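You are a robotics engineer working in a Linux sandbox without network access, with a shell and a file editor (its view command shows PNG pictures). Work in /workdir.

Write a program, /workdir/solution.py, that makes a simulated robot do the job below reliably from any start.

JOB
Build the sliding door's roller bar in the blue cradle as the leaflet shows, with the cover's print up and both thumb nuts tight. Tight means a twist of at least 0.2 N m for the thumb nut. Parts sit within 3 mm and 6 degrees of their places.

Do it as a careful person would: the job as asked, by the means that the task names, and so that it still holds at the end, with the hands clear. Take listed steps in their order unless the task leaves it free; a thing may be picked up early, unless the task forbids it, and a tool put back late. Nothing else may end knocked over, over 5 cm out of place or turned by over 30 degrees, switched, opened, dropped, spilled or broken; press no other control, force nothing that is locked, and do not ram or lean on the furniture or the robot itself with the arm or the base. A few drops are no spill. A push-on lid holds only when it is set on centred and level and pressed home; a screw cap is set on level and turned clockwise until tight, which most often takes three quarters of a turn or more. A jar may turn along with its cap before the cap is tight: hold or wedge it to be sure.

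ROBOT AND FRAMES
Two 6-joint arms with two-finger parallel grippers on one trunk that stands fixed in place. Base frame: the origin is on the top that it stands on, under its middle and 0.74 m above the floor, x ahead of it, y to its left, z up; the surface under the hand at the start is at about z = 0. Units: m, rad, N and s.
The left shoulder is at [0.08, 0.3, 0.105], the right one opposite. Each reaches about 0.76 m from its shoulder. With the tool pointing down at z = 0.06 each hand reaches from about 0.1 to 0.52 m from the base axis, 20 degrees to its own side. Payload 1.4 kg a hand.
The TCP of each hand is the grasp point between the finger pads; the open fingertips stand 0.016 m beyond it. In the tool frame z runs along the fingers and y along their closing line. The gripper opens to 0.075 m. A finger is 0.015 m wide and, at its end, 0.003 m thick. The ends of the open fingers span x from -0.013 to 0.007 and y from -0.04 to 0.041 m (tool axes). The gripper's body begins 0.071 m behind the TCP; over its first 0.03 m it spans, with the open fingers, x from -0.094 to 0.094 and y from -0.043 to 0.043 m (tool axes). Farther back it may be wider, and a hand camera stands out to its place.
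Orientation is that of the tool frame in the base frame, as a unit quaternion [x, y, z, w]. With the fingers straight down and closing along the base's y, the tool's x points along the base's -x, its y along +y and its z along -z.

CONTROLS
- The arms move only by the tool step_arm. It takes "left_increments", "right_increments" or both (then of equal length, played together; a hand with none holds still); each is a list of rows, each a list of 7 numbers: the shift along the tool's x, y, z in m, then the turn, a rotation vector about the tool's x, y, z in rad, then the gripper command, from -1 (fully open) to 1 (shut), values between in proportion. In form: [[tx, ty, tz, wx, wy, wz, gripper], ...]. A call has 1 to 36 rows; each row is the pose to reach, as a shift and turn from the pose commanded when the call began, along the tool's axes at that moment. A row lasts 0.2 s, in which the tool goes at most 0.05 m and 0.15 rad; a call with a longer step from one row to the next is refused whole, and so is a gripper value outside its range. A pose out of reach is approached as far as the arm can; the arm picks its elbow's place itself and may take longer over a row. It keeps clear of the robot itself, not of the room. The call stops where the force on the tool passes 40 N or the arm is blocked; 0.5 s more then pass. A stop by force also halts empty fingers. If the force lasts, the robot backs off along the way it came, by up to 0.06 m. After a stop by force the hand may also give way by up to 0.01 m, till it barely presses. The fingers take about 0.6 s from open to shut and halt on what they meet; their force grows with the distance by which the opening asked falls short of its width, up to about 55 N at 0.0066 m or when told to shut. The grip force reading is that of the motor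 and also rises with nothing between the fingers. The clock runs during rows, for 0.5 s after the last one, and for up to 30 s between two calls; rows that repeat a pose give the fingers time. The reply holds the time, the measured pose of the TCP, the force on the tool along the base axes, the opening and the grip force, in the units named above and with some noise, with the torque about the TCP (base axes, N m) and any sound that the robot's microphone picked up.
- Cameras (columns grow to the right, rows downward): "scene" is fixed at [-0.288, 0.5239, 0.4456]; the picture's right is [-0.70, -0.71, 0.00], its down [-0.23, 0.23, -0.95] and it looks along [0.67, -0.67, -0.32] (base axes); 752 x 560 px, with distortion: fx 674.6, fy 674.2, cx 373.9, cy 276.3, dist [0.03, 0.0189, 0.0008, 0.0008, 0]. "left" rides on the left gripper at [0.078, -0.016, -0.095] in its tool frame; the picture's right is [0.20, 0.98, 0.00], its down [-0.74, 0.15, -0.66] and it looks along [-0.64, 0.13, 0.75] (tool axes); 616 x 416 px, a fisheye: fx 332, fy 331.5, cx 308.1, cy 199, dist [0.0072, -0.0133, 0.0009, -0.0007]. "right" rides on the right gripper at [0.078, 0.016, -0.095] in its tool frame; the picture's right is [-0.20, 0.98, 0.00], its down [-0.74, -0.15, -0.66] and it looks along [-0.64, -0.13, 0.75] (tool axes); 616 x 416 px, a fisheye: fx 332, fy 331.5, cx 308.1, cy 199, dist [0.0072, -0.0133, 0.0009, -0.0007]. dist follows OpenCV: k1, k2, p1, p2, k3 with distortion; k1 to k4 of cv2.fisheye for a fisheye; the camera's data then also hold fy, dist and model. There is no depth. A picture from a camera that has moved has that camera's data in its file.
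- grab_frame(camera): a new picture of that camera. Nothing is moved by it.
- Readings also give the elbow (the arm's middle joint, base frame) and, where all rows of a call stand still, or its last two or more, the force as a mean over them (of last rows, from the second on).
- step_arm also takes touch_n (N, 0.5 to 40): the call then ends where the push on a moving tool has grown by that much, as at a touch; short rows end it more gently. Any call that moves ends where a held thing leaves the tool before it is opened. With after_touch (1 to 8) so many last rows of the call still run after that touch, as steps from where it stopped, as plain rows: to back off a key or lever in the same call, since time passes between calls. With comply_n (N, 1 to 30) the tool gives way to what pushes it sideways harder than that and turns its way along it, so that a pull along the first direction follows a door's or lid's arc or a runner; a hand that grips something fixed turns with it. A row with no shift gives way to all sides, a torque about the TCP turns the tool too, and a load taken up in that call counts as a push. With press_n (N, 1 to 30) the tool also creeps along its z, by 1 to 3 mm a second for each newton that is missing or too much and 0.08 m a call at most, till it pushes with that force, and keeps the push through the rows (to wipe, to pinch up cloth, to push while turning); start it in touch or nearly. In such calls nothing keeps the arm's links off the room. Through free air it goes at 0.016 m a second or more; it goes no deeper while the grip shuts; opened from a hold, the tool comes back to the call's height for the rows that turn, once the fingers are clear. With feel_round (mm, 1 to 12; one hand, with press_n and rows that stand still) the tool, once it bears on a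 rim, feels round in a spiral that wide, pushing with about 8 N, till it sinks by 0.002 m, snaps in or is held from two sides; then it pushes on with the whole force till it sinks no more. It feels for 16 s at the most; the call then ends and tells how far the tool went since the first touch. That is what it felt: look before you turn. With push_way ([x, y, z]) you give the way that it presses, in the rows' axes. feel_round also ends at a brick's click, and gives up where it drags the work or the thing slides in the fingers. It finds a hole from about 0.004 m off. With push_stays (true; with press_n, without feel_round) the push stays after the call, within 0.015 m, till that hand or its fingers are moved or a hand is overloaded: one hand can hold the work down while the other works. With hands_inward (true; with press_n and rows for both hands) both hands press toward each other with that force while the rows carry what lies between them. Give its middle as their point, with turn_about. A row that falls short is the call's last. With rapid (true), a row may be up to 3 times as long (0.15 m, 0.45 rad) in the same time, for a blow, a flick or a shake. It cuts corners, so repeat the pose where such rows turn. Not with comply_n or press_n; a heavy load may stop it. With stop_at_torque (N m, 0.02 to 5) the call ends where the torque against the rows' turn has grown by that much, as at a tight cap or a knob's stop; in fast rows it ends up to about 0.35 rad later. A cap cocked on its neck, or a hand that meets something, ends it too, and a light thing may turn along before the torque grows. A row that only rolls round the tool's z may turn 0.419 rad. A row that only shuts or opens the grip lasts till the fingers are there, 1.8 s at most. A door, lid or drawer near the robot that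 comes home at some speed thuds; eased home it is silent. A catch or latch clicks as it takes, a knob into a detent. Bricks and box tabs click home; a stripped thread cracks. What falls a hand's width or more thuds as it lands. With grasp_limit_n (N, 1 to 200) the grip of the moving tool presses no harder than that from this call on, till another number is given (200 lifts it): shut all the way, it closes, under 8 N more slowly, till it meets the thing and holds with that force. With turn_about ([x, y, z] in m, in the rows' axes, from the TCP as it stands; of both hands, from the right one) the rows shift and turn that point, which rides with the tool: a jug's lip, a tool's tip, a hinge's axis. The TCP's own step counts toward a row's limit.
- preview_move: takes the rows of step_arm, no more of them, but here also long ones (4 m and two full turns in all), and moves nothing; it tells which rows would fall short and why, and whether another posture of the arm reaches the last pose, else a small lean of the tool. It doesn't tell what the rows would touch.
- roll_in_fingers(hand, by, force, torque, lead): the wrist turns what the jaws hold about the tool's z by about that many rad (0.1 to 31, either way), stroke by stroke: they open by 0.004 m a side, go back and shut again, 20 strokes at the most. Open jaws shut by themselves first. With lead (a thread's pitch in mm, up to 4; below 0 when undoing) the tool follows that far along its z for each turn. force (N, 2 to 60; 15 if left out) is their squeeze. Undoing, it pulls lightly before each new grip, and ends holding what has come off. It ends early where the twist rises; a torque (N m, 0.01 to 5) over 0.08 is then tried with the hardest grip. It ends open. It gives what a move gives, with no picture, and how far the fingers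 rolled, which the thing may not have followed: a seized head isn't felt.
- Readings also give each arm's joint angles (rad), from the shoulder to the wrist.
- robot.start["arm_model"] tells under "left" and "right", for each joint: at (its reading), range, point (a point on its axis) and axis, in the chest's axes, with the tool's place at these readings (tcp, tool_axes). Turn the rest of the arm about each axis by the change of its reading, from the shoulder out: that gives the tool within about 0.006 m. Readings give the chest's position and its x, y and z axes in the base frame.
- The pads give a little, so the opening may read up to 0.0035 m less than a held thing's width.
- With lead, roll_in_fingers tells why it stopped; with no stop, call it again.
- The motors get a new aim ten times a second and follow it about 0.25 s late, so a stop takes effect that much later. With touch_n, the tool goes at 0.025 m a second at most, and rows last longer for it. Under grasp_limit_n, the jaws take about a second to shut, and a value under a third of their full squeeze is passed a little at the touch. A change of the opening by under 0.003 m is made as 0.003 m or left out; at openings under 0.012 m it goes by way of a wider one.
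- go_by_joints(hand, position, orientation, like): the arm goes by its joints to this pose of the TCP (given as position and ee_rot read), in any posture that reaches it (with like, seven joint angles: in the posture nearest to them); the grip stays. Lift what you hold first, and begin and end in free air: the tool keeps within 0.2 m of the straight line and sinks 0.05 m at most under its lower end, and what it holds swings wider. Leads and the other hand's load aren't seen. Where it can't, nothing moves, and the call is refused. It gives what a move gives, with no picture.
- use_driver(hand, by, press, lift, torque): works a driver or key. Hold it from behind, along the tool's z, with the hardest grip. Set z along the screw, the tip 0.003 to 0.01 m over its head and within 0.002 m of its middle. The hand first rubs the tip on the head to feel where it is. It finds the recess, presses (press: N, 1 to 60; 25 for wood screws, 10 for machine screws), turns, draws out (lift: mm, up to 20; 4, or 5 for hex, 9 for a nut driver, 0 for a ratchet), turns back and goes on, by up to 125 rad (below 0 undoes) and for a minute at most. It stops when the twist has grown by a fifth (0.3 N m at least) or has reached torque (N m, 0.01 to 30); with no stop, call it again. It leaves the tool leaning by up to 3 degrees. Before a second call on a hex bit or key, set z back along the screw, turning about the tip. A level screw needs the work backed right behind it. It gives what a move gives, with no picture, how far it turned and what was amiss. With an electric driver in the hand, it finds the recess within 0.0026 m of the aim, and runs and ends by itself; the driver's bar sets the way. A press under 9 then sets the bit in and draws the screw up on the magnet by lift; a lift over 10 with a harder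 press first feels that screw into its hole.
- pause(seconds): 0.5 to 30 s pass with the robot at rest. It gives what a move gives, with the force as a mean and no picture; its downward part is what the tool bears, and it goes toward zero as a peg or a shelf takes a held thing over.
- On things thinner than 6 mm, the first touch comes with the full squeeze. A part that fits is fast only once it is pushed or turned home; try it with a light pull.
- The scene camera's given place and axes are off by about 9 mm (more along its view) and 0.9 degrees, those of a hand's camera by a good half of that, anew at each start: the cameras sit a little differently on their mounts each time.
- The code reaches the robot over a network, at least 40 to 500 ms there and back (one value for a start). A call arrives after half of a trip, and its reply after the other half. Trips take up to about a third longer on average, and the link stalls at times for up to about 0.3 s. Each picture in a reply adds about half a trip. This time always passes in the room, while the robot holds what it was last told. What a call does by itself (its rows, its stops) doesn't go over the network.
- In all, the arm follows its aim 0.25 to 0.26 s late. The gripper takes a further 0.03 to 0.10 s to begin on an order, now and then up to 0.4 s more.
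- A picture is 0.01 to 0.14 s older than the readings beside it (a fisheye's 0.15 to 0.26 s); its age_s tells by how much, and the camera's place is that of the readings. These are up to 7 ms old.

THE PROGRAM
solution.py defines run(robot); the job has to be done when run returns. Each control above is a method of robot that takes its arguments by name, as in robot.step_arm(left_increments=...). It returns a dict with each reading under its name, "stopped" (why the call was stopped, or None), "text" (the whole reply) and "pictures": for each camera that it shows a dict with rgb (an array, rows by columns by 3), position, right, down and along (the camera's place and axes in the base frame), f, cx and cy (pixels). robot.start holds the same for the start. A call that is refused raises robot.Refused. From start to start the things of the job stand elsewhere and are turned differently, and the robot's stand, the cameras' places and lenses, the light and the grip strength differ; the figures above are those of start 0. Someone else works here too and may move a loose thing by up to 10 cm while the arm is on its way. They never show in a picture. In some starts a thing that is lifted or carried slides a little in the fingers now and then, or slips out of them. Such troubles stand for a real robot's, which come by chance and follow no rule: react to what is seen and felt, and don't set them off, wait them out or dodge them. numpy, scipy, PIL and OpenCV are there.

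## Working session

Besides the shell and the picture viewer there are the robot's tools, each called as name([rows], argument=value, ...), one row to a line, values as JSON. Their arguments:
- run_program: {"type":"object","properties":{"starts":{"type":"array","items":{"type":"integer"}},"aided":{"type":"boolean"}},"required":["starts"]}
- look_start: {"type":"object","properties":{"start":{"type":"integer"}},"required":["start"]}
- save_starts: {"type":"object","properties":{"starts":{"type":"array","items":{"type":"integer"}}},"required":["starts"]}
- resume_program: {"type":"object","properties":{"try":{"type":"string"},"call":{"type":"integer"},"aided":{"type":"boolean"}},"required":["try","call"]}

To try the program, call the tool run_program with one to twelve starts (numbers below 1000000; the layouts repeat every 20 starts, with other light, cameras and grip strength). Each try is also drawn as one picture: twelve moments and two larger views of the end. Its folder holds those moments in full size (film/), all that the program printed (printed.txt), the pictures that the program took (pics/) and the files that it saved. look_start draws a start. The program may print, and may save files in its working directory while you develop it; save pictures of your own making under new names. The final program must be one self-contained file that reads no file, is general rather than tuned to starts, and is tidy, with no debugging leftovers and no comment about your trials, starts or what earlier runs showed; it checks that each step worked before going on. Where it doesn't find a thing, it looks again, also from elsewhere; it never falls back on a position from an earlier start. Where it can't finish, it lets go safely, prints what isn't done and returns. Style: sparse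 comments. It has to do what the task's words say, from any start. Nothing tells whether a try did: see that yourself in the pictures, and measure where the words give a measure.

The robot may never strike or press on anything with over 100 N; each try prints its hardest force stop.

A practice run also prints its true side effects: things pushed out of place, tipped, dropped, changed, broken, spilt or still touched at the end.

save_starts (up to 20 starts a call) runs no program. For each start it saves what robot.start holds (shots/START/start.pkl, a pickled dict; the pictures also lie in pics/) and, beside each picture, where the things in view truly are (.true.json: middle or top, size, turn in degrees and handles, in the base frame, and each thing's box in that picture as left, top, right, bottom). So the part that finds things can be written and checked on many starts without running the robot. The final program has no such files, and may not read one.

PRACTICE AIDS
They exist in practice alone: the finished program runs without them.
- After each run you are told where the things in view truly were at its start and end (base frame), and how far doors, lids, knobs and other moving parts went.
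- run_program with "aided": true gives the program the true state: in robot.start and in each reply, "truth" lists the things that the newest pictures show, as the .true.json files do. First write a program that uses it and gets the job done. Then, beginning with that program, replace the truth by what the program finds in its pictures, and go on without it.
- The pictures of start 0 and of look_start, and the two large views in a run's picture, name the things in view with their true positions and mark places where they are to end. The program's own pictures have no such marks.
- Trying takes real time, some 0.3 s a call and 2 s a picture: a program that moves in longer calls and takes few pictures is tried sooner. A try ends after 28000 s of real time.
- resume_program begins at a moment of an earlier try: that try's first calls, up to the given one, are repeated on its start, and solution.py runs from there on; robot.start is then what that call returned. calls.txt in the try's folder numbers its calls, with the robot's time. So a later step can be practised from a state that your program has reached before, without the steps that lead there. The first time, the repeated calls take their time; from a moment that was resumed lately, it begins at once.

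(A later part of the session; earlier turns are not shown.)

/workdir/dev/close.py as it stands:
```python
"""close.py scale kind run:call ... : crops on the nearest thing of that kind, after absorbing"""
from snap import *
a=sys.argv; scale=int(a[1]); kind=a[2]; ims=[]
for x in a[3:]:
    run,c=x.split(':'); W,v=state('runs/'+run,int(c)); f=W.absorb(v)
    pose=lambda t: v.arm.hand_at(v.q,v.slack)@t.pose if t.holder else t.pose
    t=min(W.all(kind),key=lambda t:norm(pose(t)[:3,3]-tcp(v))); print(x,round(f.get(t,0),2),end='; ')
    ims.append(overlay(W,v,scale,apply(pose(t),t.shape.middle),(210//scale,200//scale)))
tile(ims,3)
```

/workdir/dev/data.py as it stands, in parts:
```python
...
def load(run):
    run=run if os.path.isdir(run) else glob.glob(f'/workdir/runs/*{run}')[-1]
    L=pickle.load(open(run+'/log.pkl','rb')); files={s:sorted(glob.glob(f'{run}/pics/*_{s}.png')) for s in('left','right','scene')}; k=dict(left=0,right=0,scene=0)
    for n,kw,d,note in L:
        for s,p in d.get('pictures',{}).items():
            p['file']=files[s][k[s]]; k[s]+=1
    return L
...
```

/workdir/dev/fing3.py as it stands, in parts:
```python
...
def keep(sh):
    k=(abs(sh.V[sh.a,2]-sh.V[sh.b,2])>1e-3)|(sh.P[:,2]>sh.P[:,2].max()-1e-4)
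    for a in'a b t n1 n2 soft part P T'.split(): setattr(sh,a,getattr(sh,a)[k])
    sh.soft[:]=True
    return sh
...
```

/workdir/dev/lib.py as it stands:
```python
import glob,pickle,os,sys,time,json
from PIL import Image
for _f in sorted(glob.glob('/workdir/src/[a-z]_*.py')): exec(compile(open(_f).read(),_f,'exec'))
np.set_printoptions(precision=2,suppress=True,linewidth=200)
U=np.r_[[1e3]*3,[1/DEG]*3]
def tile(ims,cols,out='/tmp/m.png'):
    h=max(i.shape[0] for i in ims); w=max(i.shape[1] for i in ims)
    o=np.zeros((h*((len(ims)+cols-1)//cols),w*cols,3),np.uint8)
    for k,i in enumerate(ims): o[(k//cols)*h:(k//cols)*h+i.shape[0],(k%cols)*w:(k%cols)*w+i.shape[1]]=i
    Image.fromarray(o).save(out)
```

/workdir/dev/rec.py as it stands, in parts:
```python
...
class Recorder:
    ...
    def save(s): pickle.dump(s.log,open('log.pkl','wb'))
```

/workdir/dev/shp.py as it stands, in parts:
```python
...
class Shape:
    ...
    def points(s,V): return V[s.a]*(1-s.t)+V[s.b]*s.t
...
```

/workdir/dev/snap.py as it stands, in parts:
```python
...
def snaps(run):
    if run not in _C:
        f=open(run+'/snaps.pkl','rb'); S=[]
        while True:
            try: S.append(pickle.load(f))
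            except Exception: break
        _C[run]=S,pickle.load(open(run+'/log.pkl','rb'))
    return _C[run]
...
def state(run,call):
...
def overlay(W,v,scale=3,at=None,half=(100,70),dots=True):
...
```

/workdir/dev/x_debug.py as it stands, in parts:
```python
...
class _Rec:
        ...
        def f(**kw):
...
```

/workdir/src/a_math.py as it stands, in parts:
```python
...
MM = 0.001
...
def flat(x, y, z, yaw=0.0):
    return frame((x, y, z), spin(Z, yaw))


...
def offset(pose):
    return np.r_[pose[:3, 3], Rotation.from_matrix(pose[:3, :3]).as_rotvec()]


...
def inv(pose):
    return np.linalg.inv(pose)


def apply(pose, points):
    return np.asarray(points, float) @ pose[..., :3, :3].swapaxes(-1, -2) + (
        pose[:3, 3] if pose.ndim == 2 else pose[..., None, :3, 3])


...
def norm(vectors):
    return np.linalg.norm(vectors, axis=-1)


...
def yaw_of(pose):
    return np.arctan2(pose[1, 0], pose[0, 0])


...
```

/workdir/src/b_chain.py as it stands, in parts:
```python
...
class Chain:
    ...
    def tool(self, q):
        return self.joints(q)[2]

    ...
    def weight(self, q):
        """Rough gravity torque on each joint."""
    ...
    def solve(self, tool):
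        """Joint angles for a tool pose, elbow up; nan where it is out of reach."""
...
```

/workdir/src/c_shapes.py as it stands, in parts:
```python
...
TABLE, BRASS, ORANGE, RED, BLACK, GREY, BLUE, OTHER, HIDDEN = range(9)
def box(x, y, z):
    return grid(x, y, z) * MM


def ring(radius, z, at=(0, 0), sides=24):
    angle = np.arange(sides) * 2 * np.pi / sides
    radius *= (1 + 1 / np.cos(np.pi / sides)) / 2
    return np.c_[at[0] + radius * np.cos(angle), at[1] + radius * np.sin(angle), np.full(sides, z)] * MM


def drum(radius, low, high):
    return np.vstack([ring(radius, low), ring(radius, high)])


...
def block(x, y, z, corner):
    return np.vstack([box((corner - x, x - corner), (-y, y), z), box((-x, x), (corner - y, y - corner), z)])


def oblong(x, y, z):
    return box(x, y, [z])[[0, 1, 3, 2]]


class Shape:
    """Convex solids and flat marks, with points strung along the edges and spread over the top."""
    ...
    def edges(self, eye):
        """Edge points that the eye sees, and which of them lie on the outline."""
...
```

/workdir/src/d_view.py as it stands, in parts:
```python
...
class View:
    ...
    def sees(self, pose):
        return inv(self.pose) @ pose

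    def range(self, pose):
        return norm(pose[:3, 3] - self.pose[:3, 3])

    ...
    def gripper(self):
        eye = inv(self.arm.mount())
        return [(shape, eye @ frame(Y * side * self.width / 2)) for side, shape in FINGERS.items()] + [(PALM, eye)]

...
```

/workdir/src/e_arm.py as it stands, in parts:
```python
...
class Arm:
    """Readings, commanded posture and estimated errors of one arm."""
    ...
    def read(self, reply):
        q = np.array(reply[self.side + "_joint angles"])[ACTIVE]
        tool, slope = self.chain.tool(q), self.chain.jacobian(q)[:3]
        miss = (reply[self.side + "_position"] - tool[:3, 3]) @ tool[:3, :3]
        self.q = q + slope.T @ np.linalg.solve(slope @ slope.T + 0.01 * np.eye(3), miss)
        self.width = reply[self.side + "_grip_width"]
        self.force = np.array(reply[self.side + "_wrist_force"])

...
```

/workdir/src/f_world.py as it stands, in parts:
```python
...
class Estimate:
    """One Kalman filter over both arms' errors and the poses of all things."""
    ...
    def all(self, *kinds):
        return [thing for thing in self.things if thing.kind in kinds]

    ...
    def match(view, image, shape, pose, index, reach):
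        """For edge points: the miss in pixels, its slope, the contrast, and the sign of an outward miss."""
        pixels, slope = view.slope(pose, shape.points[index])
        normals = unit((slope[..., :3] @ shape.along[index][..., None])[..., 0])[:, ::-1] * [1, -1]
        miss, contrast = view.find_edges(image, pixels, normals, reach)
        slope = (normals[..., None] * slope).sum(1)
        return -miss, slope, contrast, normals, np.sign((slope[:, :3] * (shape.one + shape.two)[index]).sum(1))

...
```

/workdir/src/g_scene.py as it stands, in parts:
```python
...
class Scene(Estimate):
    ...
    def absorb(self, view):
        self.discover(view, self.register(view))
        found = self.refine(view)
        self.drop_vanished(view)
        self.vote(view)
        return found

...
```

run_program(starts=[18,13,3,12,5], aided=true)

```text
start 18: the program ran to its end; ended at 173 s after 75 calls; force stops 0; side effects: none; picture: runs/013_start18/film.png
truly, at the start (base frame, m): axle plate middle [0.198, 0.084, 0.018], turned 91.0 degrees; flanged bush middle [0.389, 0.121, 0.008], turned 108.0 degrees; grooved wheel middle [0.227, -0.543, 0.006], turned -171.0 degrees; flanged bush middle [0.295, 0.089, 0.008], turned -161.0 degrees; flanged bush middle [0.272, -0.093, 0.008], turned 49.0 degrees; grooved wheel middle [0.25, -0.183, 0.006], turned -93.0 degrees; flanged bush middle [0.279, 0.233, 0.008], turned 24.0 degrees; grooved wheel middle [0.186, -0.116, 0.006], turned 82.0 degrees; spacer sleeve middle [0.434, 0.257, 0.008], turned -165.0 degrees; end buffer middle [0.129, 0.174, 0.008], turned 148.0 degrees; spacer sleeve middle [0.337, 0.129, 0.008], turned 140.0 degrees; end buffer middle [0.282, 0.139, 0.008], turned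 -82.0 degrees; track guide middle [0.477, -0.126, 0.008], turned 174.0 degrees; cover plate middle [0.484, -0.38, 0.016], turned -93.0 degrees; thumb nut middle [0.4, -0.237, 0.007], turned 82.0 degrees; thumb nut middle [0.302, -0.56, 0.007], turned 15.0 degrees
truly, at the end (base frame, m): axle plate middle [0.33, -0.15, 0.042], turned -90.0 degrees; flanged bush middle [0.389, 0.121, 0.008], turned 108.0 degrees; grooved wheel middle [0.227, -0.543, 0.006], turned -171.0 degrees; flanged bush middle [0.295, 0.089, 0.008], turned -161.0 degrees; grooved wheel middle [0.161, -0.344, 0.006], turned 159.0 degrees; flanged bush middle [0.318, -0.046, 0.051], turned 106.0 degrees; grooved wheel middle [0.25, -0.183, 0.006], turned -93.0 degrees; flanged bush middle [0.279, 0.233, 0.008], turned 24.0 degrees; grooved wheel middle [0.186, -0.116, 0.006], turned 82.0 degrees; spacer sleeve middle [0.434, 0.257, 0.008], turned -165.0 degrees; end buffer middle [0.129, 0.174, 0.008], turned 148.0 degrees; spacer sleeve middle [0.337, 0.129, 0.008], turned 140.0 degrees; end buffer middle [0.282, 0.139, 0.008], turned -82.0 degrees; track guide middle [0.477, -0.126, 0.008], turned 174.0 degrees; cover plate middle [0.484, -0.38, 0.016], turned -93.0 degrees; thumb nut middle [0.4, -0.237, 0.007], turned 82.0 degrees
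Not done: bush and what follows it.
calls 75 pics 29 sim 172 cpu 15

start 13: the program ran to its end; ended at 396 s after 157 calls; force stops 0; side effects: none; picture: runs/013_start13/film.png
truly, at the start (base frame, m): axle plate middle [0.212, 0.171, 0.018], turned -103.0 degrees; flanged bush middle [0.422, 0.24, 0.008], turned -121.0 degrees; grooved wheel middle [0.351, -0.462, 0.006], turned 106.0 degrees; flanged bush middle [0.256, -0.158, 0.008], turned -80.0 degrees; grooved wheel middle [0.16, -0.306, 0.006], turned 55.0 degrees; flanged bush middle [0.185, -0.14, 0.008], turned -155.0 degrees; grooved wheel middle [0.311, -0.544, 0.006], turned 64.0 degrees; flanged bush middle [0.429, -0.061, 0.008], turned -95.0 degrees; grooved wheel middle [0.236, -0.253, 0.006], turned -115.0 degrees; spacer sleeve middle [0.417, 0.401, 0.008], turned 11.0 degrees; end buffer middle [0.206, -0.084, 0.008], turned 10.0 degrees; spacer sleeve middle [0.341, 0.156, 0.008], turned -156.0 degrees; end buffer middle [0.23, 0.077, 0.008], turned 161.0 degrees; track guide middle [0.507, -0.095, 0.008], turned 165.0 degrees; cover plate middle [0.426, -0.29, 0.016], turned -87.0 degrees; thumb nut middle [0.23, -0.319, 0.007], turned -26.0 degrees
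truly, at the end (base frame, m): axle plate middle [0.33, -0.1, 0.042], turned -90.0 degrees; flanged bush middle [0.317, -0.206, 0.051], turned -166.0 degrees; grooved wheel middle [0.351, -0.462, 0.006], turned 106.0 degrees; flanged bush middle [0.319, 0.005, 0.036], turned -1.0 degrees; grooved wheel middle [0.16, -0.306, 0.006], turned 55.0 degrees; flanged bush middle [0.32, -0.055, 0.036], turned 175.0 degrees; grooved wheel middle [0.311, -0.544, 0.006], turned 64.0 degrees; flanged bush middle [0.319, -0.145, 0.036], turned -95.0 degrees; grooved wheel middle [0.236, -0.253, 0.006], turned -115.0 degrees; spacer sleeve middle [0.417, 0.401, 0.008], turned 11.0 degrees; end buffer middle [0.206, -0.084, 0.008], turned 10.0 degrees; spacer sleeve middle [0.341, 0.156, 0.008], turned -156.0 degrees; end buffer middle [0.23, 0.077, 0.008], turned 161.0 degrees; track guide middle [0.507, -0.095, 0.008], turned 165.0 degrees; cover plate middle [0.426, -0.29, 0.016], turned -87.0 degrees; thumb nut middle [0.23, -0.319, 0.007], turned -26.0 degrees
Not done: bush and what follows it.
calls 157 pics 57 sim 396 cpu 28

start 3: the program ran to its end; ended at 416 s after 164 calls; force stops 0; side effects: none; picture: runs/013_start3/film.png
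truly, at the start (base frame, m): axle plate middle [0.397, 0.214, 0.029], turned 74.0 degrees; flanged bush middle [0.355, 0.093, 0.008], turned -144.0 degrees; grooved wheel middle [0.318, -0.53, 0.006], turned -26.0 degrees; flanged bush middle [0.245, 0.169, 0.008], turned -80.0 degrees; grooved wheel middle [0.175, -0.145, 0.006], turned -134.0 degrees; flanged bush middle [0.5, 0.144, 0.008], turned -68.0 degrees; grooved wheel middle [0.415, -0.556, 0.006], turned -61.0 degrees; flanged bush middle [0.394, -0.186, 0.008], turned 110.0 degrees; grooved wheel middle [0.129, -0.439, 0.006], turned -45.0 degrees; spacer sleeve middle [0.098, 0.169, 0.008], turned -3.0 degrees; end buffer middle [0.249, -0.183, 0.008], turned -58.0 degrees; spacer sleeve middle [0.178, 0.222, 0.008], turned 156.0 degrees; end buffer middle [0.528, -0.139, 0.008], turned -172.0 degrees; cover plate middle [0.494, -0.38, 0.016], turned -91.0 degrees; thumb nut middle [0.436, -0.139, 0.007], turned 41.0 degrees; thumb nut middle [0.286, -0.436, 0.007], turned 34.0 degrees
truly, at the end (base frame, m): axle plate middle [0.329, -0.151, 0.042], turned -90.0 degrees; flanged bush middle [0.32, -0.196, 0.036], turned -163.0 degrees; grooved wheel middle [0.318, -0.53, 0.006], turned -26.0 degrees; flanged bush middle [0.319, -0.106, 0.036], turned -128.0 degrees; grooved wheel middle [0.32, -0.045, 0.036], turned -152.0 degrees; flanged bush middle [0.319, -0.256, 0.036], turned 180.0 degrees; grooved wheel middle [0.415, -0.556, 0.006], turned -61.0 degrees; flanged bush middle [0.32, -0.045, 0.036], turned -174.0 degrees; grooved wheel middle [0.129, -0.439, 0.006], turned -45.0 degrees; spacer sleeve middle [0.098, 0.169, 0.008], turned -3.0 degrees; end buffer middle [0.249, -0.183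, 0.008], turned -58.0 degrees; spacer sleeve middle [0.178, 0.222, 0.008], turned 156.0 degrees; end buffer middle [0.528, -0.139, 0.008], turned -172.0 degrees; track guide middle [0.094, -0.149, 0.008], turned -154.0 degrees; cover plate middle [0.494, -0.38, 0.016], turned -91.0 degrees; thumb nut middle [0.436, -0.139, 0.007], turned 41.0 degrees
Not done: wheel and what follows it.
calls 164 pics 56 sim 416 cpu 28

start 12: the program ran to its end; ended at 327 s after 122 calls; force stops 0; side effects: none; picture: runs/013_start12/film.png
truly, at the start (base frame, m): axle plate middle [0.233, 0.106, 0.024], turned 31.0 degrees; flanged bush middle [0.271, 0.377, 0.008], turned -49.0 degrees; grooved wheel middle [0.251, -0.142, 0.006], turned 129.0 degrees; flanged bush middle [0.183, 0.537, 0.008], turned 93.0 degrees; grooved wheel middle [0.352, -0.077, 0.006], turned -168.0 degrees; flanged bush middle [0.271, 0.534, 0.008], turned 170.0 degrees; grooved wheel middle [0.388, 0.007, 0.006], turned -152.0 degrees; flanged bush middle [0.129, 0.32, 0.008], turned -174.0 degrees; grooved wheel middle [0.177, -0.042, 0.006], turned -180.0 degrees; spacer sleeve middle [0.364, 0.515, 0.008], turned -1.0 degrees; end buffer middle [0.395, 0.455, 0.008], turned -166.0 degrees; spacer sleeve middle [0.192, 0.235, 0.008], turned -167.0 degrees; end buffer middle [0.239, 0.294, 0.008], turned 70.0 degrees; track guide middle [0.392, -0.236, 0.008], turned -167.0 degrees; cover plate middle [0.46, -0.05, 0.016], turned -90.0 degrees; thumb nut middle [0.19, -0.148, 0.007], turned 82.0 degrees
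truly, at the end (base frame, m): axle plate middle [0.333, 0.149, 0.044], turned -90.0 degrees; flanged bush middle [0.271, 0.377, 0.008], turned -49.0 degrees; grooved wheel middle [0.251, -0.142, 0.006], turned 129.0 degrees; flanged bush middle [0.183, 0.537, 0.008], turned 93.0 degrees; grooved wheel middle [0.352, -0.077, 0.006], turned -168.0 degrees; flanged bush middle [0.271, 0.534, 0.008], turned 170.0 degrees; grooved wheel middle [0.388, 0.007, 0.006], turned -152.0 degrees; flanged bush middle [0.129, 0.32, 0.008], turned -174.0 degrees; grooved wheel middle [0.177, -0.042, 0.006], turned -180.0 degrees; spacer sleeve middle [0.364, 0.515, 0.008], turned -1.0 degrees; end buffer middle [0.395, 0.455, 0.008], turned -166.0 degrees; spacer sleeve middle [0.192, 0.235, 0.008], turned -167.0 degrees; end buffer middle [0.239, 0.294, 0.008], turned 70.0 degrees; track guide middle [0.392, -0.236, 0.008], turned -167.0 degrees; cover plate middle [0.46, -0.05, 0.016], turned -90.0 degrees; thumb nut middle [0.19, -0.148, 0.007], turned 82.0 degrees
Not done: plate and what follows it.
calls 122 pics 50 sim 327 cpu 37

start 5: the program ran to its end; ended at 343 s after 149 calls; force stops 0; side effects: rl bush3 is still touched; picture: runs/013_start5/film.png
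truly, at the start (base frame, m): axle plate middle [0.412, 0.184, 0.022], turned 145.0 degrees; flanged bush middle [0.451, -0.049, 0.008], turned 9.0 degrees; grooved wheel middle [0.3, -0.354, 0.006], turned -118.0 degrees; flanged bush middle [0.191, -0.03, 0.008], turned 165.0 degrees; grooved wheel middle [0.15, -0.107, 0.006], turned 79.0 degrees; flanged bush middle [0.392, 0.395, 0.008], turned 166.0 degrees; grooved wheel middle [0.241, -0.206, 0.006], turned -94.0 degrees; flanged bush middle [0.142, 0.184, 0.008], turned 122.0 degrees; grooved wheel middle [0.265, -0.434, 0.006], turned -158.0 degrees; spacer sleeve middle [0.204, 0.058, 0.008], turned 120.0 degrees; end buffer middle [0.095, 0.134, 0.008], turned -91.0 degrees; spacer sleeve middle [0.166, 0.34, 0.008], turned -40.0 degrees; end buffer middle [0.215, 0.151, 0.008], turned 159.0 degrees; track guide middle [0.251, -0.092, 0.008], turned 149.0 degrees; cover plate middle [0.48, -0.232, 0.016], turned -102.0 degrees; thumb nut middle [0.392, -0.256, 0.007], turned 34.0 degrees
truly, at the end (base frame, m): axle plate middle [0.33, -0.05, 0.042], turned -90.0 degrees; flanged bush middle [0.32, -0.095, 0.036], turned 12.0 degrees; grooved wheel middle [0.3, -0.354, 0.006], turned -118.0 degrees; flanged bush middle [0.319, 0.055, 0.036], turned -179.0 degrees; grooved wheel middle [0.15, -0.107, 0.006], turned 79.0 degrees; flanged bush middle [0.32, -0.005, 0.036], turned 63.0 degrees; grooved wheel middle [0.241, -0.206, 0.006], turned -94.0 degrees; flanged bush middle [0.142, 0.185, 0.033], turned 133.0 degrees; grooved wheel middle [0.265, -0.434, 0.006], turned -158.0 degrees; spacer sleeve middle [0.204, 0.058, 0.008], turned 120.0 degrees; end buffer middle [0.095, 0.134, 0.008],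 turned -91.0 degrees; spacer sleeve middle [0.166, 0.34, 0.008], turned -40.0 degrees; end buffer middle [0.215, 0.151, 0.008], turned 159.0 degrees; track guide middle [0.251, -0.092, 0.008], turned 149.0 degrees; cover plate middle [0.48, -0.232, 0.016], turned -102.0 degrees; thumb nut middle [0.392, -0.256, 0.007], turned 34.0 degrees
Not done: bush and what follows it.
calls 149 pics 51 sim 343 cpu 26
```

```bash
cd /workdir && cat > dev/tl.sh <<'E'
#!/bin/bash
# tl.sh run [n] : tail of the log without the arrivals that worked
grep -v "^ *\(arrive\|travel\).*-> True" runs/$1/log.txt | tail -${2:-25} | cut -c1-${3:-210}
E
chmod +x dev/tl.sh; for s in 18 13; do echo "== $s"; dev/tl.sh 013_start$s 26 330; done
```

```text
== 18
[130 #57] fit bush@[-105  -10]
  [130 #57] search fn arr
    -> (bush[295  90   0] bush[275 -93   0] bush[389 123   0] bush[277 234   0]) 
  plan bush@[-105  -10] -> (1.56 bush[275 -93   0] R 3 T[273 -93  21] None) pitch 10 width 14
  look R -> {plate:0.89 cradle:0.65 bush:0.94} #59 jump [ 0.4  0.3  0.5 -0.   0.   0.1]
  [137 #59] search fn arr
    -> (bush[295  90   0] bush[275 -93   0] bush[389 123   0] bush[277 234   0]) 
  plan bush@[-105  -10] -> (1.35 bush[275 -93   0] R 3 T[273 -93  21] None) pitch 10 width 14
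  [137 #59] grasp (1.35 bush[275 -93   0] R 3 T[273 -93  21] None)
    -> bush(held) width 12.6
  [148 #63] insert R bush@[-105  -10]
    look R -> {bush:1.00 plate:0.66 cradle:0.96} #65 jump [ 0.6 -0.5 -0.2  0.1  0.1  0.2] slid [-0.3  0.   0.1  0.1 -0.4 -0. ]
    look R -> {bush:1.00 plate:0.72 cradle:0.90} #67 jump [-0.1  0.1  0.1 -0.  -0.  -0. ] slid [-0.2 -0.   0.1  0.1 -0.5 -0. ]
    hover [ 0.5 -1.  25.1  0.1 -0.7 -0.1]
    look R -> {bush:1.00 plate:0.72 cradle:0.83} #69 jump [ 0.2  0.   0.1  0.   0.1 -0. ] slid [-0.1 -0.   0.1 -0.1 -0.2  0. ]
    hover [ 0.   0.4 24.   0.2 -0.2  0.1]
    down [-0.4  0.5 -0.2 -0.3  0.4 -0.1] None
    look R -> {bush:0.91 cradle:0.84 plate:0.92} #71 jump [-0.3 -0.1  0.  -0.  -0.1  0.1] slid [-0.1 -0.  -0.2  0.   1.  -0. ]
    looked [ 0.1  0.4  0.1 -0.5  1.2 -0.2]
    look R -> {plate:0.74 bush:0.22 cradle:0.79} #75 jump [ 0.3  1.2 -0.1 -0.1  0.1 -0.3]
    released [ 1.4  0.2  4.6 -0.   1.1  0. ] 0.222
    -> False 
  [172 #75] search fn arr
    -> (bush[295  90   0] bush[323 -43  33] bush[389 123   0] bush[277 234   0]) 
  plan bush@[-105  -10] -> (inf bush[295  90   0] L 0 T[298  92  21] None) pitch -20 width 14
  -> False 
== 13
    -> (bush[199 -22   0]) 
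  plan bush@[105 -10] -> (1.07 bush[199 -22   0] R 2 T[199 -21  20] None) pitch 0 width 14
  look R -> {bush:0.97 cradle:0.40 plate:0.94} #140 jump [ 0.9  0.3 -0.9  0.   0.1 -0.2]
  [359 #140] search fn arr
    -> (bush[199 -22   0]) 
  plan bush@[105 -10] -> (0.86 bush[199 -22   0] R 2 T[199 -22  20] None) pitch 0 width 14
  [359 #140] grasp (0.86 bush[199 -22   0] R 2 T[199 -22  20] None)
    -> bush(held) width 12.4
  [367 #143] insert R bush@[105 -10]
    look R -> {bush:0.88 plate:0.87 cradle:0.92} #145 jump [-0.  -0.2  0.2  0.   0.   0.1] slid [-0.2  0.   0.2  0.1 -0.8 -0. ]
    look R -> {bush:0.94 plate:0.74 cradle:0.85} #147 jump [-0.1 -0.1 -0.1  0.1 -0.  -0.1] slid [-0.1 -0.   0.1  0.1 -0.1 -0. ]
    hover [-0.3  1.3 23.8  0.4  0.2  0.2]
    look R -> {bush:1.00 plate:0.81 cradle:0.92} #149 jump [-0.   0.1  0.  -0.  -0.   0.1] slid [-0.1 -0.   0.1  0.1  0.  -0. ]
    hover [ 1.1 -0.2 24.4 -0.  -0.1 -0. ]
    look R -> {bush:0.94 plate:0.74 cradle:0.72} #151 jump [-0.2  0.1 -0.  -0.  -0.  -0.1] slid [-0.1 -0.   0.1 -0.  -0.1 -0. ]
    hover [ 0.4 -0.8 23.  -0.2 -0.2 -0.1]
    down [-0.7 -0.5 -0.5 -0.   0.2  0.2] None
    look R -> {bush:1.00 cradle:0.91 plate:0.54} #153 jump [-0.   0.   0.1  0.   0.   0.1] slid [-0.2  0.  -0.3  0.  -0.6 -0. ]
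    looked [-0.7 -0.3 -0.3  0.6  0.3  0.2]
    look R -> {bush:0.36 plate:0.78 cradle:0.86} #157 jump [-0.1  0.2  0.1 -0.1 -0.1  0.1]
    released [-0.1  1.3  2.8 -0.2 -0.1  0.2] 0.364
    -> False 
  [396 #157] search fn arr
    -> (bush[ 302 -208   31]) 
  plan bush@[105 -10] -> (inf bush[ 302 -208   31] L 0 T[ 305 -210   51] None) pitch -20 width 14
  -> False 
```

```bash
cd /workdir && for s in 3 5; do echo "== $s"; dev/tl.sh 013_start$s 16; done; echo == 12; dev/tl.sh 013_start12 70 | head -60
```

```text
== 3
  [387 #151] grasp (1.18 wheel[ 183 -146    0] R 2 T[ 183 -146   18] None)
    -> wheel(held) width 34.0
  [395 #154] insert R wheel@[-105  -10]
    look R -> {wheel:0.95 plate:0.77 bush:1.00} #156 jump [ 0.  -0.1 -0.5  0.  -0.1 -0.1] slid [ 0.3 -0.  -0.3  0.  -1.4 -0. ]
    look R -> {wheel:0.93 plate:0.77 cradle:0.58} #158 jump [-0.3  0.   0.1 -0.  -0.  -0. ] slid [ 0.1  0.  -0.1  0.1 -0.1 -0. ]
    hover [-0.1 -0.  16.6  0.1 -0.1 -0.1]
    down [ 0.3 -0.1  0.8 -0.1 -0.1  0.1] None
    look R -> {wheel:0.98 cradle:0.31 plate:0.92} #160 jump [ 0.2  0.1  0.  -0.1  0.1  0.1] slid [ 0.3  0.  -0.5 -0.   0.1 -0. ]
    looked [-0.2 -0.4  1.3 -0.1  0.1  0.1]
    look R -> {wheel:1.00 plate:0.76 cradle:0.59} #164 jump [-0.5  0.4  0.   0.1 -0.1 -0.1]
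    released [-1.4 -1.   3.4  0.6 -0.7  0. ] 1
    -> False 
  [415 #164] search fn arr
    -> (wheel[326 -48  34] wheel[ 420 -559    0] wheel[ 323 -532    0] wheel[ 135 -440    0]) 
  plan wheel@[-105  -10] -> (inf wheel[326 -48  34] L 0 T[322 -49  52] None) pitch -20 width 35
  -> False 
== 5
  plan bush@[105 -10] -> (3.11 bush[136 187   0] L 1 T[138 185  21] None) pitch -10 width 14
  [321 #140] grasp (3.11 bush[136 187   0] L 1 T[138 185  21] None)
    -> None width 23.2
  [330 #144] search fn arr
    -> (bush[136 187   0]) 
  plan bush@[105 -10] -> (3.23 bush[136 187   0] L 4 T[134 188  21] None) pitch 18 width 14
  look L -> {bush:0.97 buffer:1.00 buffer:1.00} #146 jump [ 1.3  0.4  0.8 -0.   0.2  0. ]
  [335 #146] search fn arr
    -> (bush[137 187   0]) 
  plan bush@[105 -10] -> (3.16 bush[137 187   0] L 4 T[135 188  21] None) pitch 18 width 14
  [335 #146] grasp (3.16 bush[137 187   0] L 4 T[135 188  21] None)
    -> bush(held) width 12.9
  [343 #149] insert L bush@[105 -10]
    arrive L T[ 321 -147   86] afar=True -> False miss [-185.1  335.2  -38.5  -12.4    0.1  -42.2]
    -> False 
  -> False 
== 12
[0 #0] survey 
  [76 #36] search fn arr
    -> (cradle[323 147   0]) 
  [76 #36] search fn arr 6
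    look L -> {buffer:0.88 bush:1.00 cradle:1.00} #38 jump [ 0.5 -0.1 -0.4 -0.  -0.   0.2]
    look R -> {wheel:1.00 wheel:1.00 nut:1.00} #41 jump [ 0.3 -0.1  0.   0.   0.  -0. ] new ['spacer[184 229   0]']
    look L -> {bush:1.00 bush:0.94 spacer:1.00} #43 jump [ 0.6  0.4  0.2 -0.1  0.2  0. ]
    look R -> {plate:0.35 cover:0.91 cradle:0.86} #46 jump [-0.  -0.3  0.4 -0.1  0.   0.1]
    look L -> {} #48 jump [-0.5 -0.1  0.2  0.  -0.1 -0.1] new ['spacer[653 864   0]']
    look R -> {nut:1.00 wheel:1.00 wheel:1.00} #50 jump [-0.3 -0.1 -0.3  0.  -0.1 -0.2]
    -> False 
  -> None 
[112 #50] fit plate@[0 0]
  [112 #50] search fn arr
    -> (plate[226 103   7]) 
  plan plate@[0 0] -> (10.1 plate[226 103   7] R 23 T[228  99  30] None) pitch 25 width 16
  look R -> {plate:0.66 cradle:0.84 spacer:1.00} #53 jump [ 2.4  0.7 -0.2 -0.2  0.4  0.6]
  [123 #53] search fn arr
    -> (plate[226 102   7]) 
  plan plate@[0 0] -> (9.96 plate[226 102   7] R 23 T[227  98  30] None) pitch 25 width 16
  [123 #53] grasp (9.96 plate[226 102   7] R 23 T[227  98  30] None)
    -> plate(held) width 15.2
  [131 #56] insert R plate@[0 0]
    look R -> {plate:0.21 cradle:0.98 wheel:1.00} #59 jump [ 2.6  0.3  1.9  0.2  0.2 -0.2] slid [-0.   0.  -0.3  0.  -0.  -0. ]
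    look R -> {plate:0.42 cradle:0.98 wheel:1.00} #61 jump [-0.4 -0.2 -0.1  0.  -0.   0.1] slid [-0.9  0.   0.5  0.  -2.1  0.5]
    hover [ 4.2 -2.6  2.7  1.7 -1.1 -0.1]
    look R -> {plate:0.16 cradle:1.00 wheel:1.00} #63 jump [ 0.4  0.3 -0.2 -0.  -0.  -0. ] slid [ 0.  0. -0. -0. -0. -0.]
    hover [ 2.7  1.1  4.4 -0.6 -0.7 -0.3]
    look R -> {plate:0.19 cradle:1.00 wheel:1.00} #65 jump [ 0.1 -0.4  0.3  0.1 -0.  -0. ] slid [-0.  0.  0. -0. -0. -0.]
    hover [-0.9 -0.8  5.  -0.3 -0.   0.3]
    down [-0.4  1.2  3.4  0.4  0.7 -0.1] None
    #67 step_arm {'press_n': 12, 'feel_round': 3} F [-4.0, -8.6, 2.8] w 0.0152 | the right tool went since the first touch: [0.0003, -0.0001, -0.0013]
    felt [-4.7 -1.7  0.2  2.9  2.1  0.5]
    look R -> {plate:0.23 cradle:0.04 wheel:0.55} #68 jump [-1.8 -1.4 -1.1  0.1 -0.1  0.2] slid [-0. -0. -0.  0. -0.  0.]
    looked [-3.2 -0.5  1.9  3.   2.   0.2]
    look R -> {plate:0.18 cradle:0.84 wheel:0.42} #73 jump [ 1.6  0.5  0.6 -0.   0.1 -0.1]
    released [-0.  0. -0.  0. -0.  0.] 0.18
    -> False 
  [184 #73] search fn arr
    -> (plate[323 147  24]) 
  plan plate@[0 0] -> (inf plate[323 147  24] L 0 T[323 143  47] None) pitch -20 width 4
  [184 #73] search fn arr
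    look L -> {buffer:0.86 bush:1.00 cradle:0.63} #75 jump [-0.5  0.3  0.2 -0.1 -0.1  0.1]
    look R -> {wheel:1.00 wheel:1.00 nut:1.00} #78 jump [-0.8 -0.6 -0.4  0.1 -0.3 -0. ]
    look R -> {cover:0.93 cradle:0.86 wheel:0.98} #80 jump [ 0.2  0.3 -0.1 -0.1  0.   0. ]
    look L -> {bush:1.00 bush:1.00 buffer:0.98} #82 jump [ 0.7 -0.2 -0.2  0.1  0.1 -0.2]
    look R -> {cradle:0.60 cover:0.95 wheel:0.95} #85 jump [ 0.  -0.5 -0.3  0.1 -0.  -0.1]
    look R -> {nut:0.97 wheel:1.00 wheel:1.00} #87 jump [-0.2  0.3  0.1 -0.1  0.   0. ]
    look L -> {buffer:1.00 spacer:1.00} #89 jump [-0.2 -0.   0.3  0.  -0.   0. ]
    look L -> {cradle:0.64 wheel:1.00 cover:0.91} #92 jump [-0.2  0.   0.4 -0.   0.   0.1]
    look L -> {wheel:1.00 nut:0.44 nut:0.96} #94 jump [ 0.  -0.2  1.3  0.1  0.1 -0.1]
    look L -> {} #97 jump [ 0.1  0.1 -0.3 -0.1  0.   0. ]
    look L -> {bush:1.00 buffer:0.96 cradle:0.61} #99 jump [ 0.2 -0.  -0.1 -0.   0.   0.1]
    look R -> {} #101 jump [ 0.2 -0.1  0.2  0.   0.1  0. ]
    look L -> {cradle:0.70 spacer:1.00 buffer:1.00} #103 jump [-0.5  0.2  0.4  0.  -0.  -0. ]
    look L -> {cradle:0.44 cover:0.92 wheel:0.96} #105 jump [ 0.2 -0.7 -0.2  0.1 -0.   0.1]
    look L -> {} #107 jump [ 0.1  0.3 -0.1 -0.1  0.  -0.1]
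    look R -> {cover:0.99} #109 jump [ 0.4 -0.6  0.1  0.1  0.1  0.2]
    look R -> {cradle:0.50 spacer:1.00 buffer:1.00} #112 jump [-0.1  0.   0.6 -0.  -0.  -0.1]
    look L -> {bush:1.00 bush:1.00 spacer:1.00} #114 jump [ 0.6  0.4 -0.2 -0.1  0.1  0. ]
```

```bash
cd /workdir && cat > dev/rel.py <<'E'
"""rel.py run side from to : readings of the calls, in mm relative to the first one's tool"""
from snap import *
run,side,a,b='runs/'+sys.argv[1],sys.argv[2],int(sys.argv[3]),int(sys.argv[4]); L=pickle.load(open(run+'/log.pkl','rb')); arm=Arm(L[0][2],side); T0=None
for i in range(a,b+1):
    n,kw,d=L[i]
    if n=='grab_frame':
        print(i,'pic',[(t['name'].split()[-1],t['centre'],t['tilt']) for t in d.get('truth') or [] if np.linalg.norm(np.array(t['centre'])-T[:3,3])<0.05]); continue
    arm.read(d); T=arm.chain.tool(arm.q); T0=T if T0 is None else T0
    print(i,n,len(kw.get(side+'_increments',[])),'t %.1f'%d['time'],offset(inv(T0)@T)*U,'dq',(arm.q-arm.chain.solve(T0))*1e3,'w %.1f'%(arm.width*1e3),'F',arm.force,'g',d[side+'_gripper_force'],'roll %.2f'%arm.q[5])
E
python3 dev/rel.py 013_start18 right 70 75; python3 dev/rel.py 013_start13 right 152 157;  python3 dev/rel.py 013_start3 right 159 164; rm -f /tmp/m.png;  python3 dev/close.py 5 bush 013_start18:69 013_start18:71 013_start18:75 013_start13:151 013_start13:153 013_start13:157
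```

```text
70 step_arm 21 t 167.2 [-0.  0.  0.  0.  0. -0.] dq [ 0.09  0.03 -0.19  0.08 -0.06  0.14] w 12.6 F [ 0.3 -0.3  4.4] g 59.0 roll -0.32
71 pic [('bush', [0.319, -0.045, 0.036], 1)]
72 step_arm 2 t 168.6 [ 0.64 -0.25  2.76 -0.11  0.07  0.07] dq [-0.95  3.19  6.87 -8.28 -1.59  0.06] w 19.2 F [-0.1 -0.1  5. ] g 4.1 roll -0.32
73 step_arm 9 t 171.0 [ -1.75   0.58 -31.58  -0.14   0.58   0.38] dq [  -6.48  -15.05 -104.1   130.24    0.2    -0.97] w 19.2 F [-0.7  0.1 -2.3] g 4.1 roll -0.32
74 step_arm 2 t 172.3 [ -2.43   0.36 -34.63   0.05   0.04  -0.01] dq [  -6.68  -24.66 -103.51  129.27    0.29   -6.93] w 44.0 F [ 1.3  0.7 -0.6] g 0.1 roll -0.32
75 pic [('bush', [0.318, -0.046, 0.051], 18)]
152 step_arm 21 t 390.5 [ 0. -0.  0.  0. -0.  0.] dq [ 0.08 -0.14  0.16 -0.19 -0.04 -0.06] w 12.4 F [-0.3  0.5  4.9] g 56.3 roll -0.61
153 pic [('bush', [0.32, -0.205, 0.036], 1)]
154 step_arm 2 t 392.3 [ 0.51  0.66  2.73 -0.06  0.13 -0.07] dq [ 1.25  2.92  8.37 -8.99  0.35 -0.13] w 19.4 F [-0.6  0.2  1.2] g 0.5 roll -0.61
155 step_arm 9 t 394.8 [  1.1    0.28 -32.05  -0.18   0.34   0.07] dq [ -1.31 -33.64 -91.05 131.22   0.67  -0.28] w 19.4 F [-0.9  0.  -2.7] g 0.5 roll -0.61
156 step_arm 2 t 396.1 [  0.8    0.16 -32.81  -0.11   0.19  -0.25] dq [ -0.65 -36.29 -91.46 131.44   0.33  -5.18] w 44.4 F [-0.6  0.5 -1.9] g 0.1 roll -0.61
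157 pic [('bush', [0.317, -0.206, 0.051], 23)]
159 step_arm 16 t 410.4 [-0.  0.  0.  0.  0. -0.] dq [ 0.04  0.07 -0.18 -0.   -0.03  0.15] w 34.0 F [1.9 1.4 6.6] g 50.5 roll 0.17
160 pic [('wheel', [0.32, -0.045, 0.036], 2), ('bush', [0.32, -0.045, 0.036], 0)]
161 step_arm 2 t 412.1 [ 0.08 -0.31  3.38 -0.07  0.13  0.06] dq [ -0.88   2.64   9.84 -10.43  -1.61   0.08] w 40.0 F [-0.4  0.   2.9] g 0.1 roll 0.17
162 step_arm 9 t 414.6 [  4.65   0.26 -31.16   0.     0.76   0.18] dq [  -3.27   -6.24 -111.61  131.01   -1.88   -0.86] w 40.0 F [-0.3  0.3 -2.3] g 0.1 roll 0.17
163 step_arm 2 t 415.8 [  4.47   0.4  -33.28  -0.16   0.34   0.19] dq [  -4.05  -13.01 -111.    129.49   -3.48   -0.98] w 65.0 F [ 0.2  1.6 -0.9] g 0.0 roll 0.17
164 pic [('wheel', [0.32, -0.045, 0.036], 0), ('bush', [0.32, -0.045, 0.036], 0)]
013_start18:69 1.0; 013_start18:71 0.91; 013_start18:75 0.22; 013_start13:151 0.94; 013_start13:153 1.0; 013_start13:157 0.36; 
```

View /tmp/m.png

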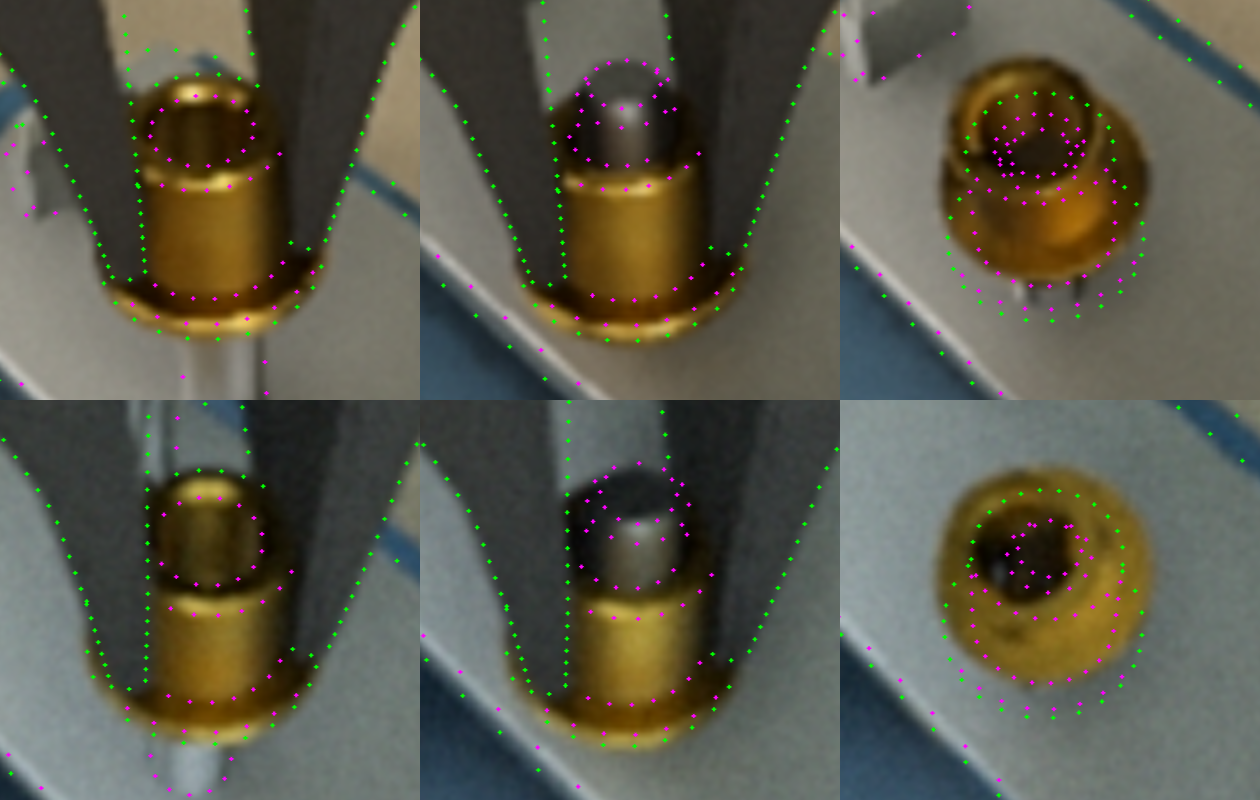

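```bash
cd /workdir && cat > dev/t18.py <<'E'
from snap import *
for run in sorted(glob.glob('runs/01[13]_start*')):
    S,L=snaps(run); C={s:Arm(L[0][2],s).chain for s in('left','right')}
    for side in C:
        R=[]
        for c,s,k,b in S:
            if s!=side or c<37: continue
            d=pickle.loads(b); a=[x for x in d['arms'] if x['side']==s][0]
            if L[c-1][0]!='step_arm' or 'touch_n' in L[c-1][1] or 'press_n' in L[c-1][1] or len(L[c-1][1].get(s+'_increments',[]))<5: continue
            R.append((a['aim']-a['q'],a['ways']*2-1,C[s].weight(a['q'])))
        if len(R)<12: continue
        lag,sg,w=map(np.array,zip(*R)); out=''
        for j in range(6):
            A=np.c_[sg[:,j],np.ones(len(R)),w[:,j]-w[:,j].mean()]; A=np.vstack([A,np.diag([0.01,0.01,0.03])]); y=np.r_[lag[:,j],0,0,0]*1e3
            x=np.linalg.lstsq(A,y,rcond=None)[0]; out+=' |%5.1f%6.1f%6.1f ~%.1f'%(*x,(y-A@x).std())
        print(run[5:],side[0],'%2d'%len(R),out)
print(w.mean(0),w.std(0))
E
python3 dev/t18.py
```

```text
011_start10 l 28  | 31.4  23.7   0.0 ~204.3 | 16.5   1.1  -2.5 ~22.9 | 20.4   7.3 -34.0 ~48.6 | 22.4  -3.6  39.1 ~40.9 |  9.0  11.7  99.3 ~54.1 |-21.4 -26.5 385.0 ~225.8
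011_start18 l 14  |  3.4   3.4   0.0 ~1.7 |  8.4   8.4   2.1 ~2.0 |  7.1   7.1  -1.3 ~1.8 |  5.8  -5.8  -4.4 ~1.7 |  5.7   5.7  -9.6 ~2.7 |  5.3   5.3 -41.3 ~1.6
011_start18 r 20  |  3.0   3.0   0.0 ~1.6 | 26.0  -8.9   2.8 ~4.1 |  6.2   6.2   8.6 ~5.0 |  6.9  -6.9 -12.0 ~3.3 |  3.6   3.6 -35.1 ~3.4 |  4.1   4.1   5.4 ~2.1
011_start3 l 13  |  5.4   1.8   0.0 ~1.8 | 16.3  -3.5  -1.2 ~4.5 | 16.9  -4.6  -8.9 ~3.4 | 12.1  -0.2   7.5 ~3.9 |  5.0   2.6  40.0 ~4.8 |  5.5   0.4-198.1 ~4.9
013_start12 l 14  |  6.3  -0.0   0.0 ~2.5 |  9.2  -0.1   2.7 ~4.2 | 12.7  -1.2 -10.7 ~6.2 |  8.8  -0.5  -3.2 ~2.7 |  7.6   0.3  79.3 ~2.7 |  6.7   0.1  97.0 ~4.9
013_start12 r 16  |  6.0  -0.3   0.0 ~2.0 | 18.7  -5.3  -2.5 ~8.2 | 17.0  -2.6  -4.6 ~9.2 | 18.8  -5.0  10.6 ~10.1 |  9.6   2.9  40.0 ~4.2 |  6.2   0.1-102.9 ~2.8
013_start13 r 20  |  9.1  -1.8   0.0 ~2.3 | 18.3  -2.2  -0.2 ~5.6 | 17.8  -4.6  18.1 ~5.0 |  5.9  -2.5 -22.1 ~4.0 |  7.5   1.2 -14.4 ~2.2 | 11.2  -2.7  63.7 ~3.3
013_start3 r 19  |  5.3  -0.0   0.0 ~1.3 | 19.2  -3.4   0.3 ~5.0 | 14.5  -2.1   1.1 ~3.3 | 10.1   0.3  -7.0 ~2.8 |  4.3   4.4  -4.0 ~3.8 |  4.5   4.5  37.8 ~1.3
013_start5 l 17  |  3.5   3.5   0.0 ~1.7 | 31.1 -11.9   1.7 ~3.9 | 15.6  -1.3   3.5 ~4.0 |  6.0  -6.0  -6.9 ~3.0 |  8.1   2.5 -21.6 ~2.8 |  8.9  -0.2  39.6 ~2.3
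[ 0.    7.12  4.36 -0.04  0.05 -0.01] [0.   3.   0.24 0.23 0.19 0.01]
```

```bash
cd /workdir && cat > dev/cal.py <<'E'
"""cal.py kind runs... : fit a kind's sizes on close views of it standing on the table"""
from snap import *
from scipy.optimize import least_squares
def bev(r,lo,hi,b): return np.vstack([ring(r-b,lo),ring(r,lo+b),ring(r,hi-b),ring(r-b,hi)])
M={'bush':([10.1,2,7.2,15.3,4.4],lambda p:Shape(BRASS,[drum(p[0],0,p[1]),drum(p[2],p[1],p[3])],[ring(p[4],p[3],sides=16)],turns=0)),
   'wheel':([17.5,2,14,10,12,7.4],lambda p:Shape(ORANGE,[drum(p[0],0,p[1]),drum(p[2],p[1],p[3]),drum(p[0],p[3],p[4])],[ring(p[5],p[4])],turns=0)),
   'spacer':([6.5,16,3.4],lambda p:Shape(BLACK,[drum(p[0],0,p[1])],[ring(p[2],p[1],sides=16)],turns=0)),
   'nut':([6,3,12.5,14,3.2],lambda p:Shape(BRASS,[drum(p[0],0,p[1]),drum(p[2],p[1],p[3])],[ring(p[4],p[3],sides=16)],turns=0)),
   'buffer':([11,19,15,2.5,2.4,8.4],lambda p:Shape(GREY,[block(p[0],p[1],(0,p[2]),p[3])],[oblong((-p[4],p[4]),(-p[5],p[5]),p[2])],turns=2)),
   'guide':([16,13,15,2,11,31,5.5,9.5,8.4,2.4],lambda p:Shape(RED,[block(p[0],p[1],(0,p[2]),p[3]),box((-p[4],p[4]),(-p[5],-p[1]),(p[6],p[7]))],[oblong((-p[8],p[8]),(-p[9],p[9]),p[2])]))}
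kind=sys.argv[1]; p,make=M[kind]; p=np.array(p,float); D=[]
for run in sys.argv[2:]:
    S,L=snaps(run); n=0
    for c,s,k,b in S:
        if c<37 or n>=7: continue
        d=pickle.loads(b); eye=d['view']['pose'][:3,3]
        if not any(t['kind']==kind and not t['holder'] and t['pose'][2,3]<0.003 and norm(t['pose'][:3,3]-eye)<0.22 for t in d['things']): continue
        W,v=state(run,c); f=W.absorb(v); B=W.blockers(v)
        for t in W.all(kind):
            if f.get(t,0)>0.55 and not t.holder and t.pose[2,3]<0.003 and v.range(t.pose)<0.22:
                T=v.sees(flat(*t.pose[:2,3],0,yaw_of(t.pose))); B2=[b for b in B if not(b[0] is t.shape and norm(b[1][:3,3]-T[:3,3])<0.005)]
                if len(W.visible_edges(v,t.shape,T,B2)[0])>0.8*len(t.shape.edges(inv(T)[:3,3])[0]): v.colours=None; D.append([v,T,B2]); n+=1
print(len(D),'samples'); p0=p.copy()
for it,reach in enumerate([3,2,2,1.5,1.5,1.5]):
    sh=make(p); dP=[]
    for k in range(len(p)):
        s2=make(p+np.eye(len(p))[k]*0.02); d=np.array([s2.points[norm(s2.points-x).argmin()]-x for x in sh.points]); d[norm(d)>0.1*MM]=0; dP.append(d/0.02)
    dP=np.stack(dP,-1); H=np.eye(len(p))/1.0**2; g=(p-p0)/1.0**2; shares=[]; keep=[]
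    for e in D:
        v,T,B=e; i,o=Estimate.visible_edges(W,v,sh,T,B); miss,sl,con,_,_=Estimate.match(v,v.rgb.astype(np.float32),sh,T,i,reach)
        w=np.clip((con-1.5)/5,0,1)/(1+(miss/(0.4*reach))**2)**2*np.where(o,1,0.3); J=np.c_[sl[:,[0,1,5]],np.einsum('ni,nik->nk',sl[:,:3],dP[i])]
        F=J.T@(np.c_[J,miss]*w[:,None]); F[:3,:3]+=np.diag([1,1,1 if sh.turns else 1e9]); K=np.linalg.solve(F[:3,:3],F[:3,3:]); R=F[3:,3:]-F[3:,:3]@K; H+=R[:,:-1]; g=g+R[:,-1]; keep.append(K); shares.append(((abs(miss)<1)&(con>2))[o].mean())
    dp=-np.linalg.solve(H,g); p+=dp
    for e,K in zip(D,keep): x=-K@np.r_[dp,1]; e[1]=e[1]@flat(x[0],x[1],0,x[2])
print(kind,p,'sd',np.sqrt(np.diag(inv(H))),'share %.2f'%np.mean(shares))
sh=make(p); ims=[]
for v,T,B in sorted(D,key=lambda e:norm(e[1][:3,3]))[:12:2]:
    class Wx:
        blockers=lambda s,v:[(sh,T)]+v.gripper()
        visible_edges=W.visible_edges
    sc=int(np.clip(0.75*norm(T[:3,3])/sh.radius*0.62,3,8)); ims.append(overlay(Wx(),v,sc,apply(v.pose@T,sh.middle),(105*2//sc,100*2//sc)))
tile(ims,3,'/tmp/m_%s.png'%kind)
E
for k in bush wheel spacer nut buffer guide; do python3 dev/cal.py $k runs/01[13]_start* 2>&1 | tail -2; done
```

```text
45 samples
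bush [10.33  1.51  7.04 14.84  4.3 ] sd [0.03 0.14 0.03 0.08 0.07] share 0.99
24 samples
wheel [17.98  2.15 13.55 11.67 11.8   7.38] sd [0.03 0.11 0.17 0.09 0.07 0.14] share 0.75
16 samples
spacer [ 6.85 15.14  3.34] sd [0.04 0.13 0.12] share 1.00
18 samples
nut [ 6.    3.94 13.05 13.86  3.33] sd [1.   0.66 0.08 0.6  0.14] share 1.00
26 samples
buffer [11.03 19.01 14.88  2.72  2.4   8.37] sd [0.04 0.05 0.07 0.09 0.08 0.13] share 1.00
12 samples
guide [16.04 12.94 14.87  2.19 11.   30.79  5.57  9.36  8.37  2.44] sd [0.09 0.05 0.15 0.15 0.1  0.09 0.22 0.18 0.22 0.1 ] share 1.00
```

```bash
cd /workdir && rm -f /tmp/m.png && python3 - <<'E'
from PIL import Image
import numpy as np
A=[np.array(Image.open('/tmp/m_%s.png'%k)) for k in('wheel','nut','spacer')]
w=max(a.shape[1] for a in A); Image.fromarray(np.vstack([np.pad(a[:400],((0,0),(0,w-a.shape[1]),(0,0))) for a in A])).save('/tmp/m.png')
E
```

```text
(no output)
```

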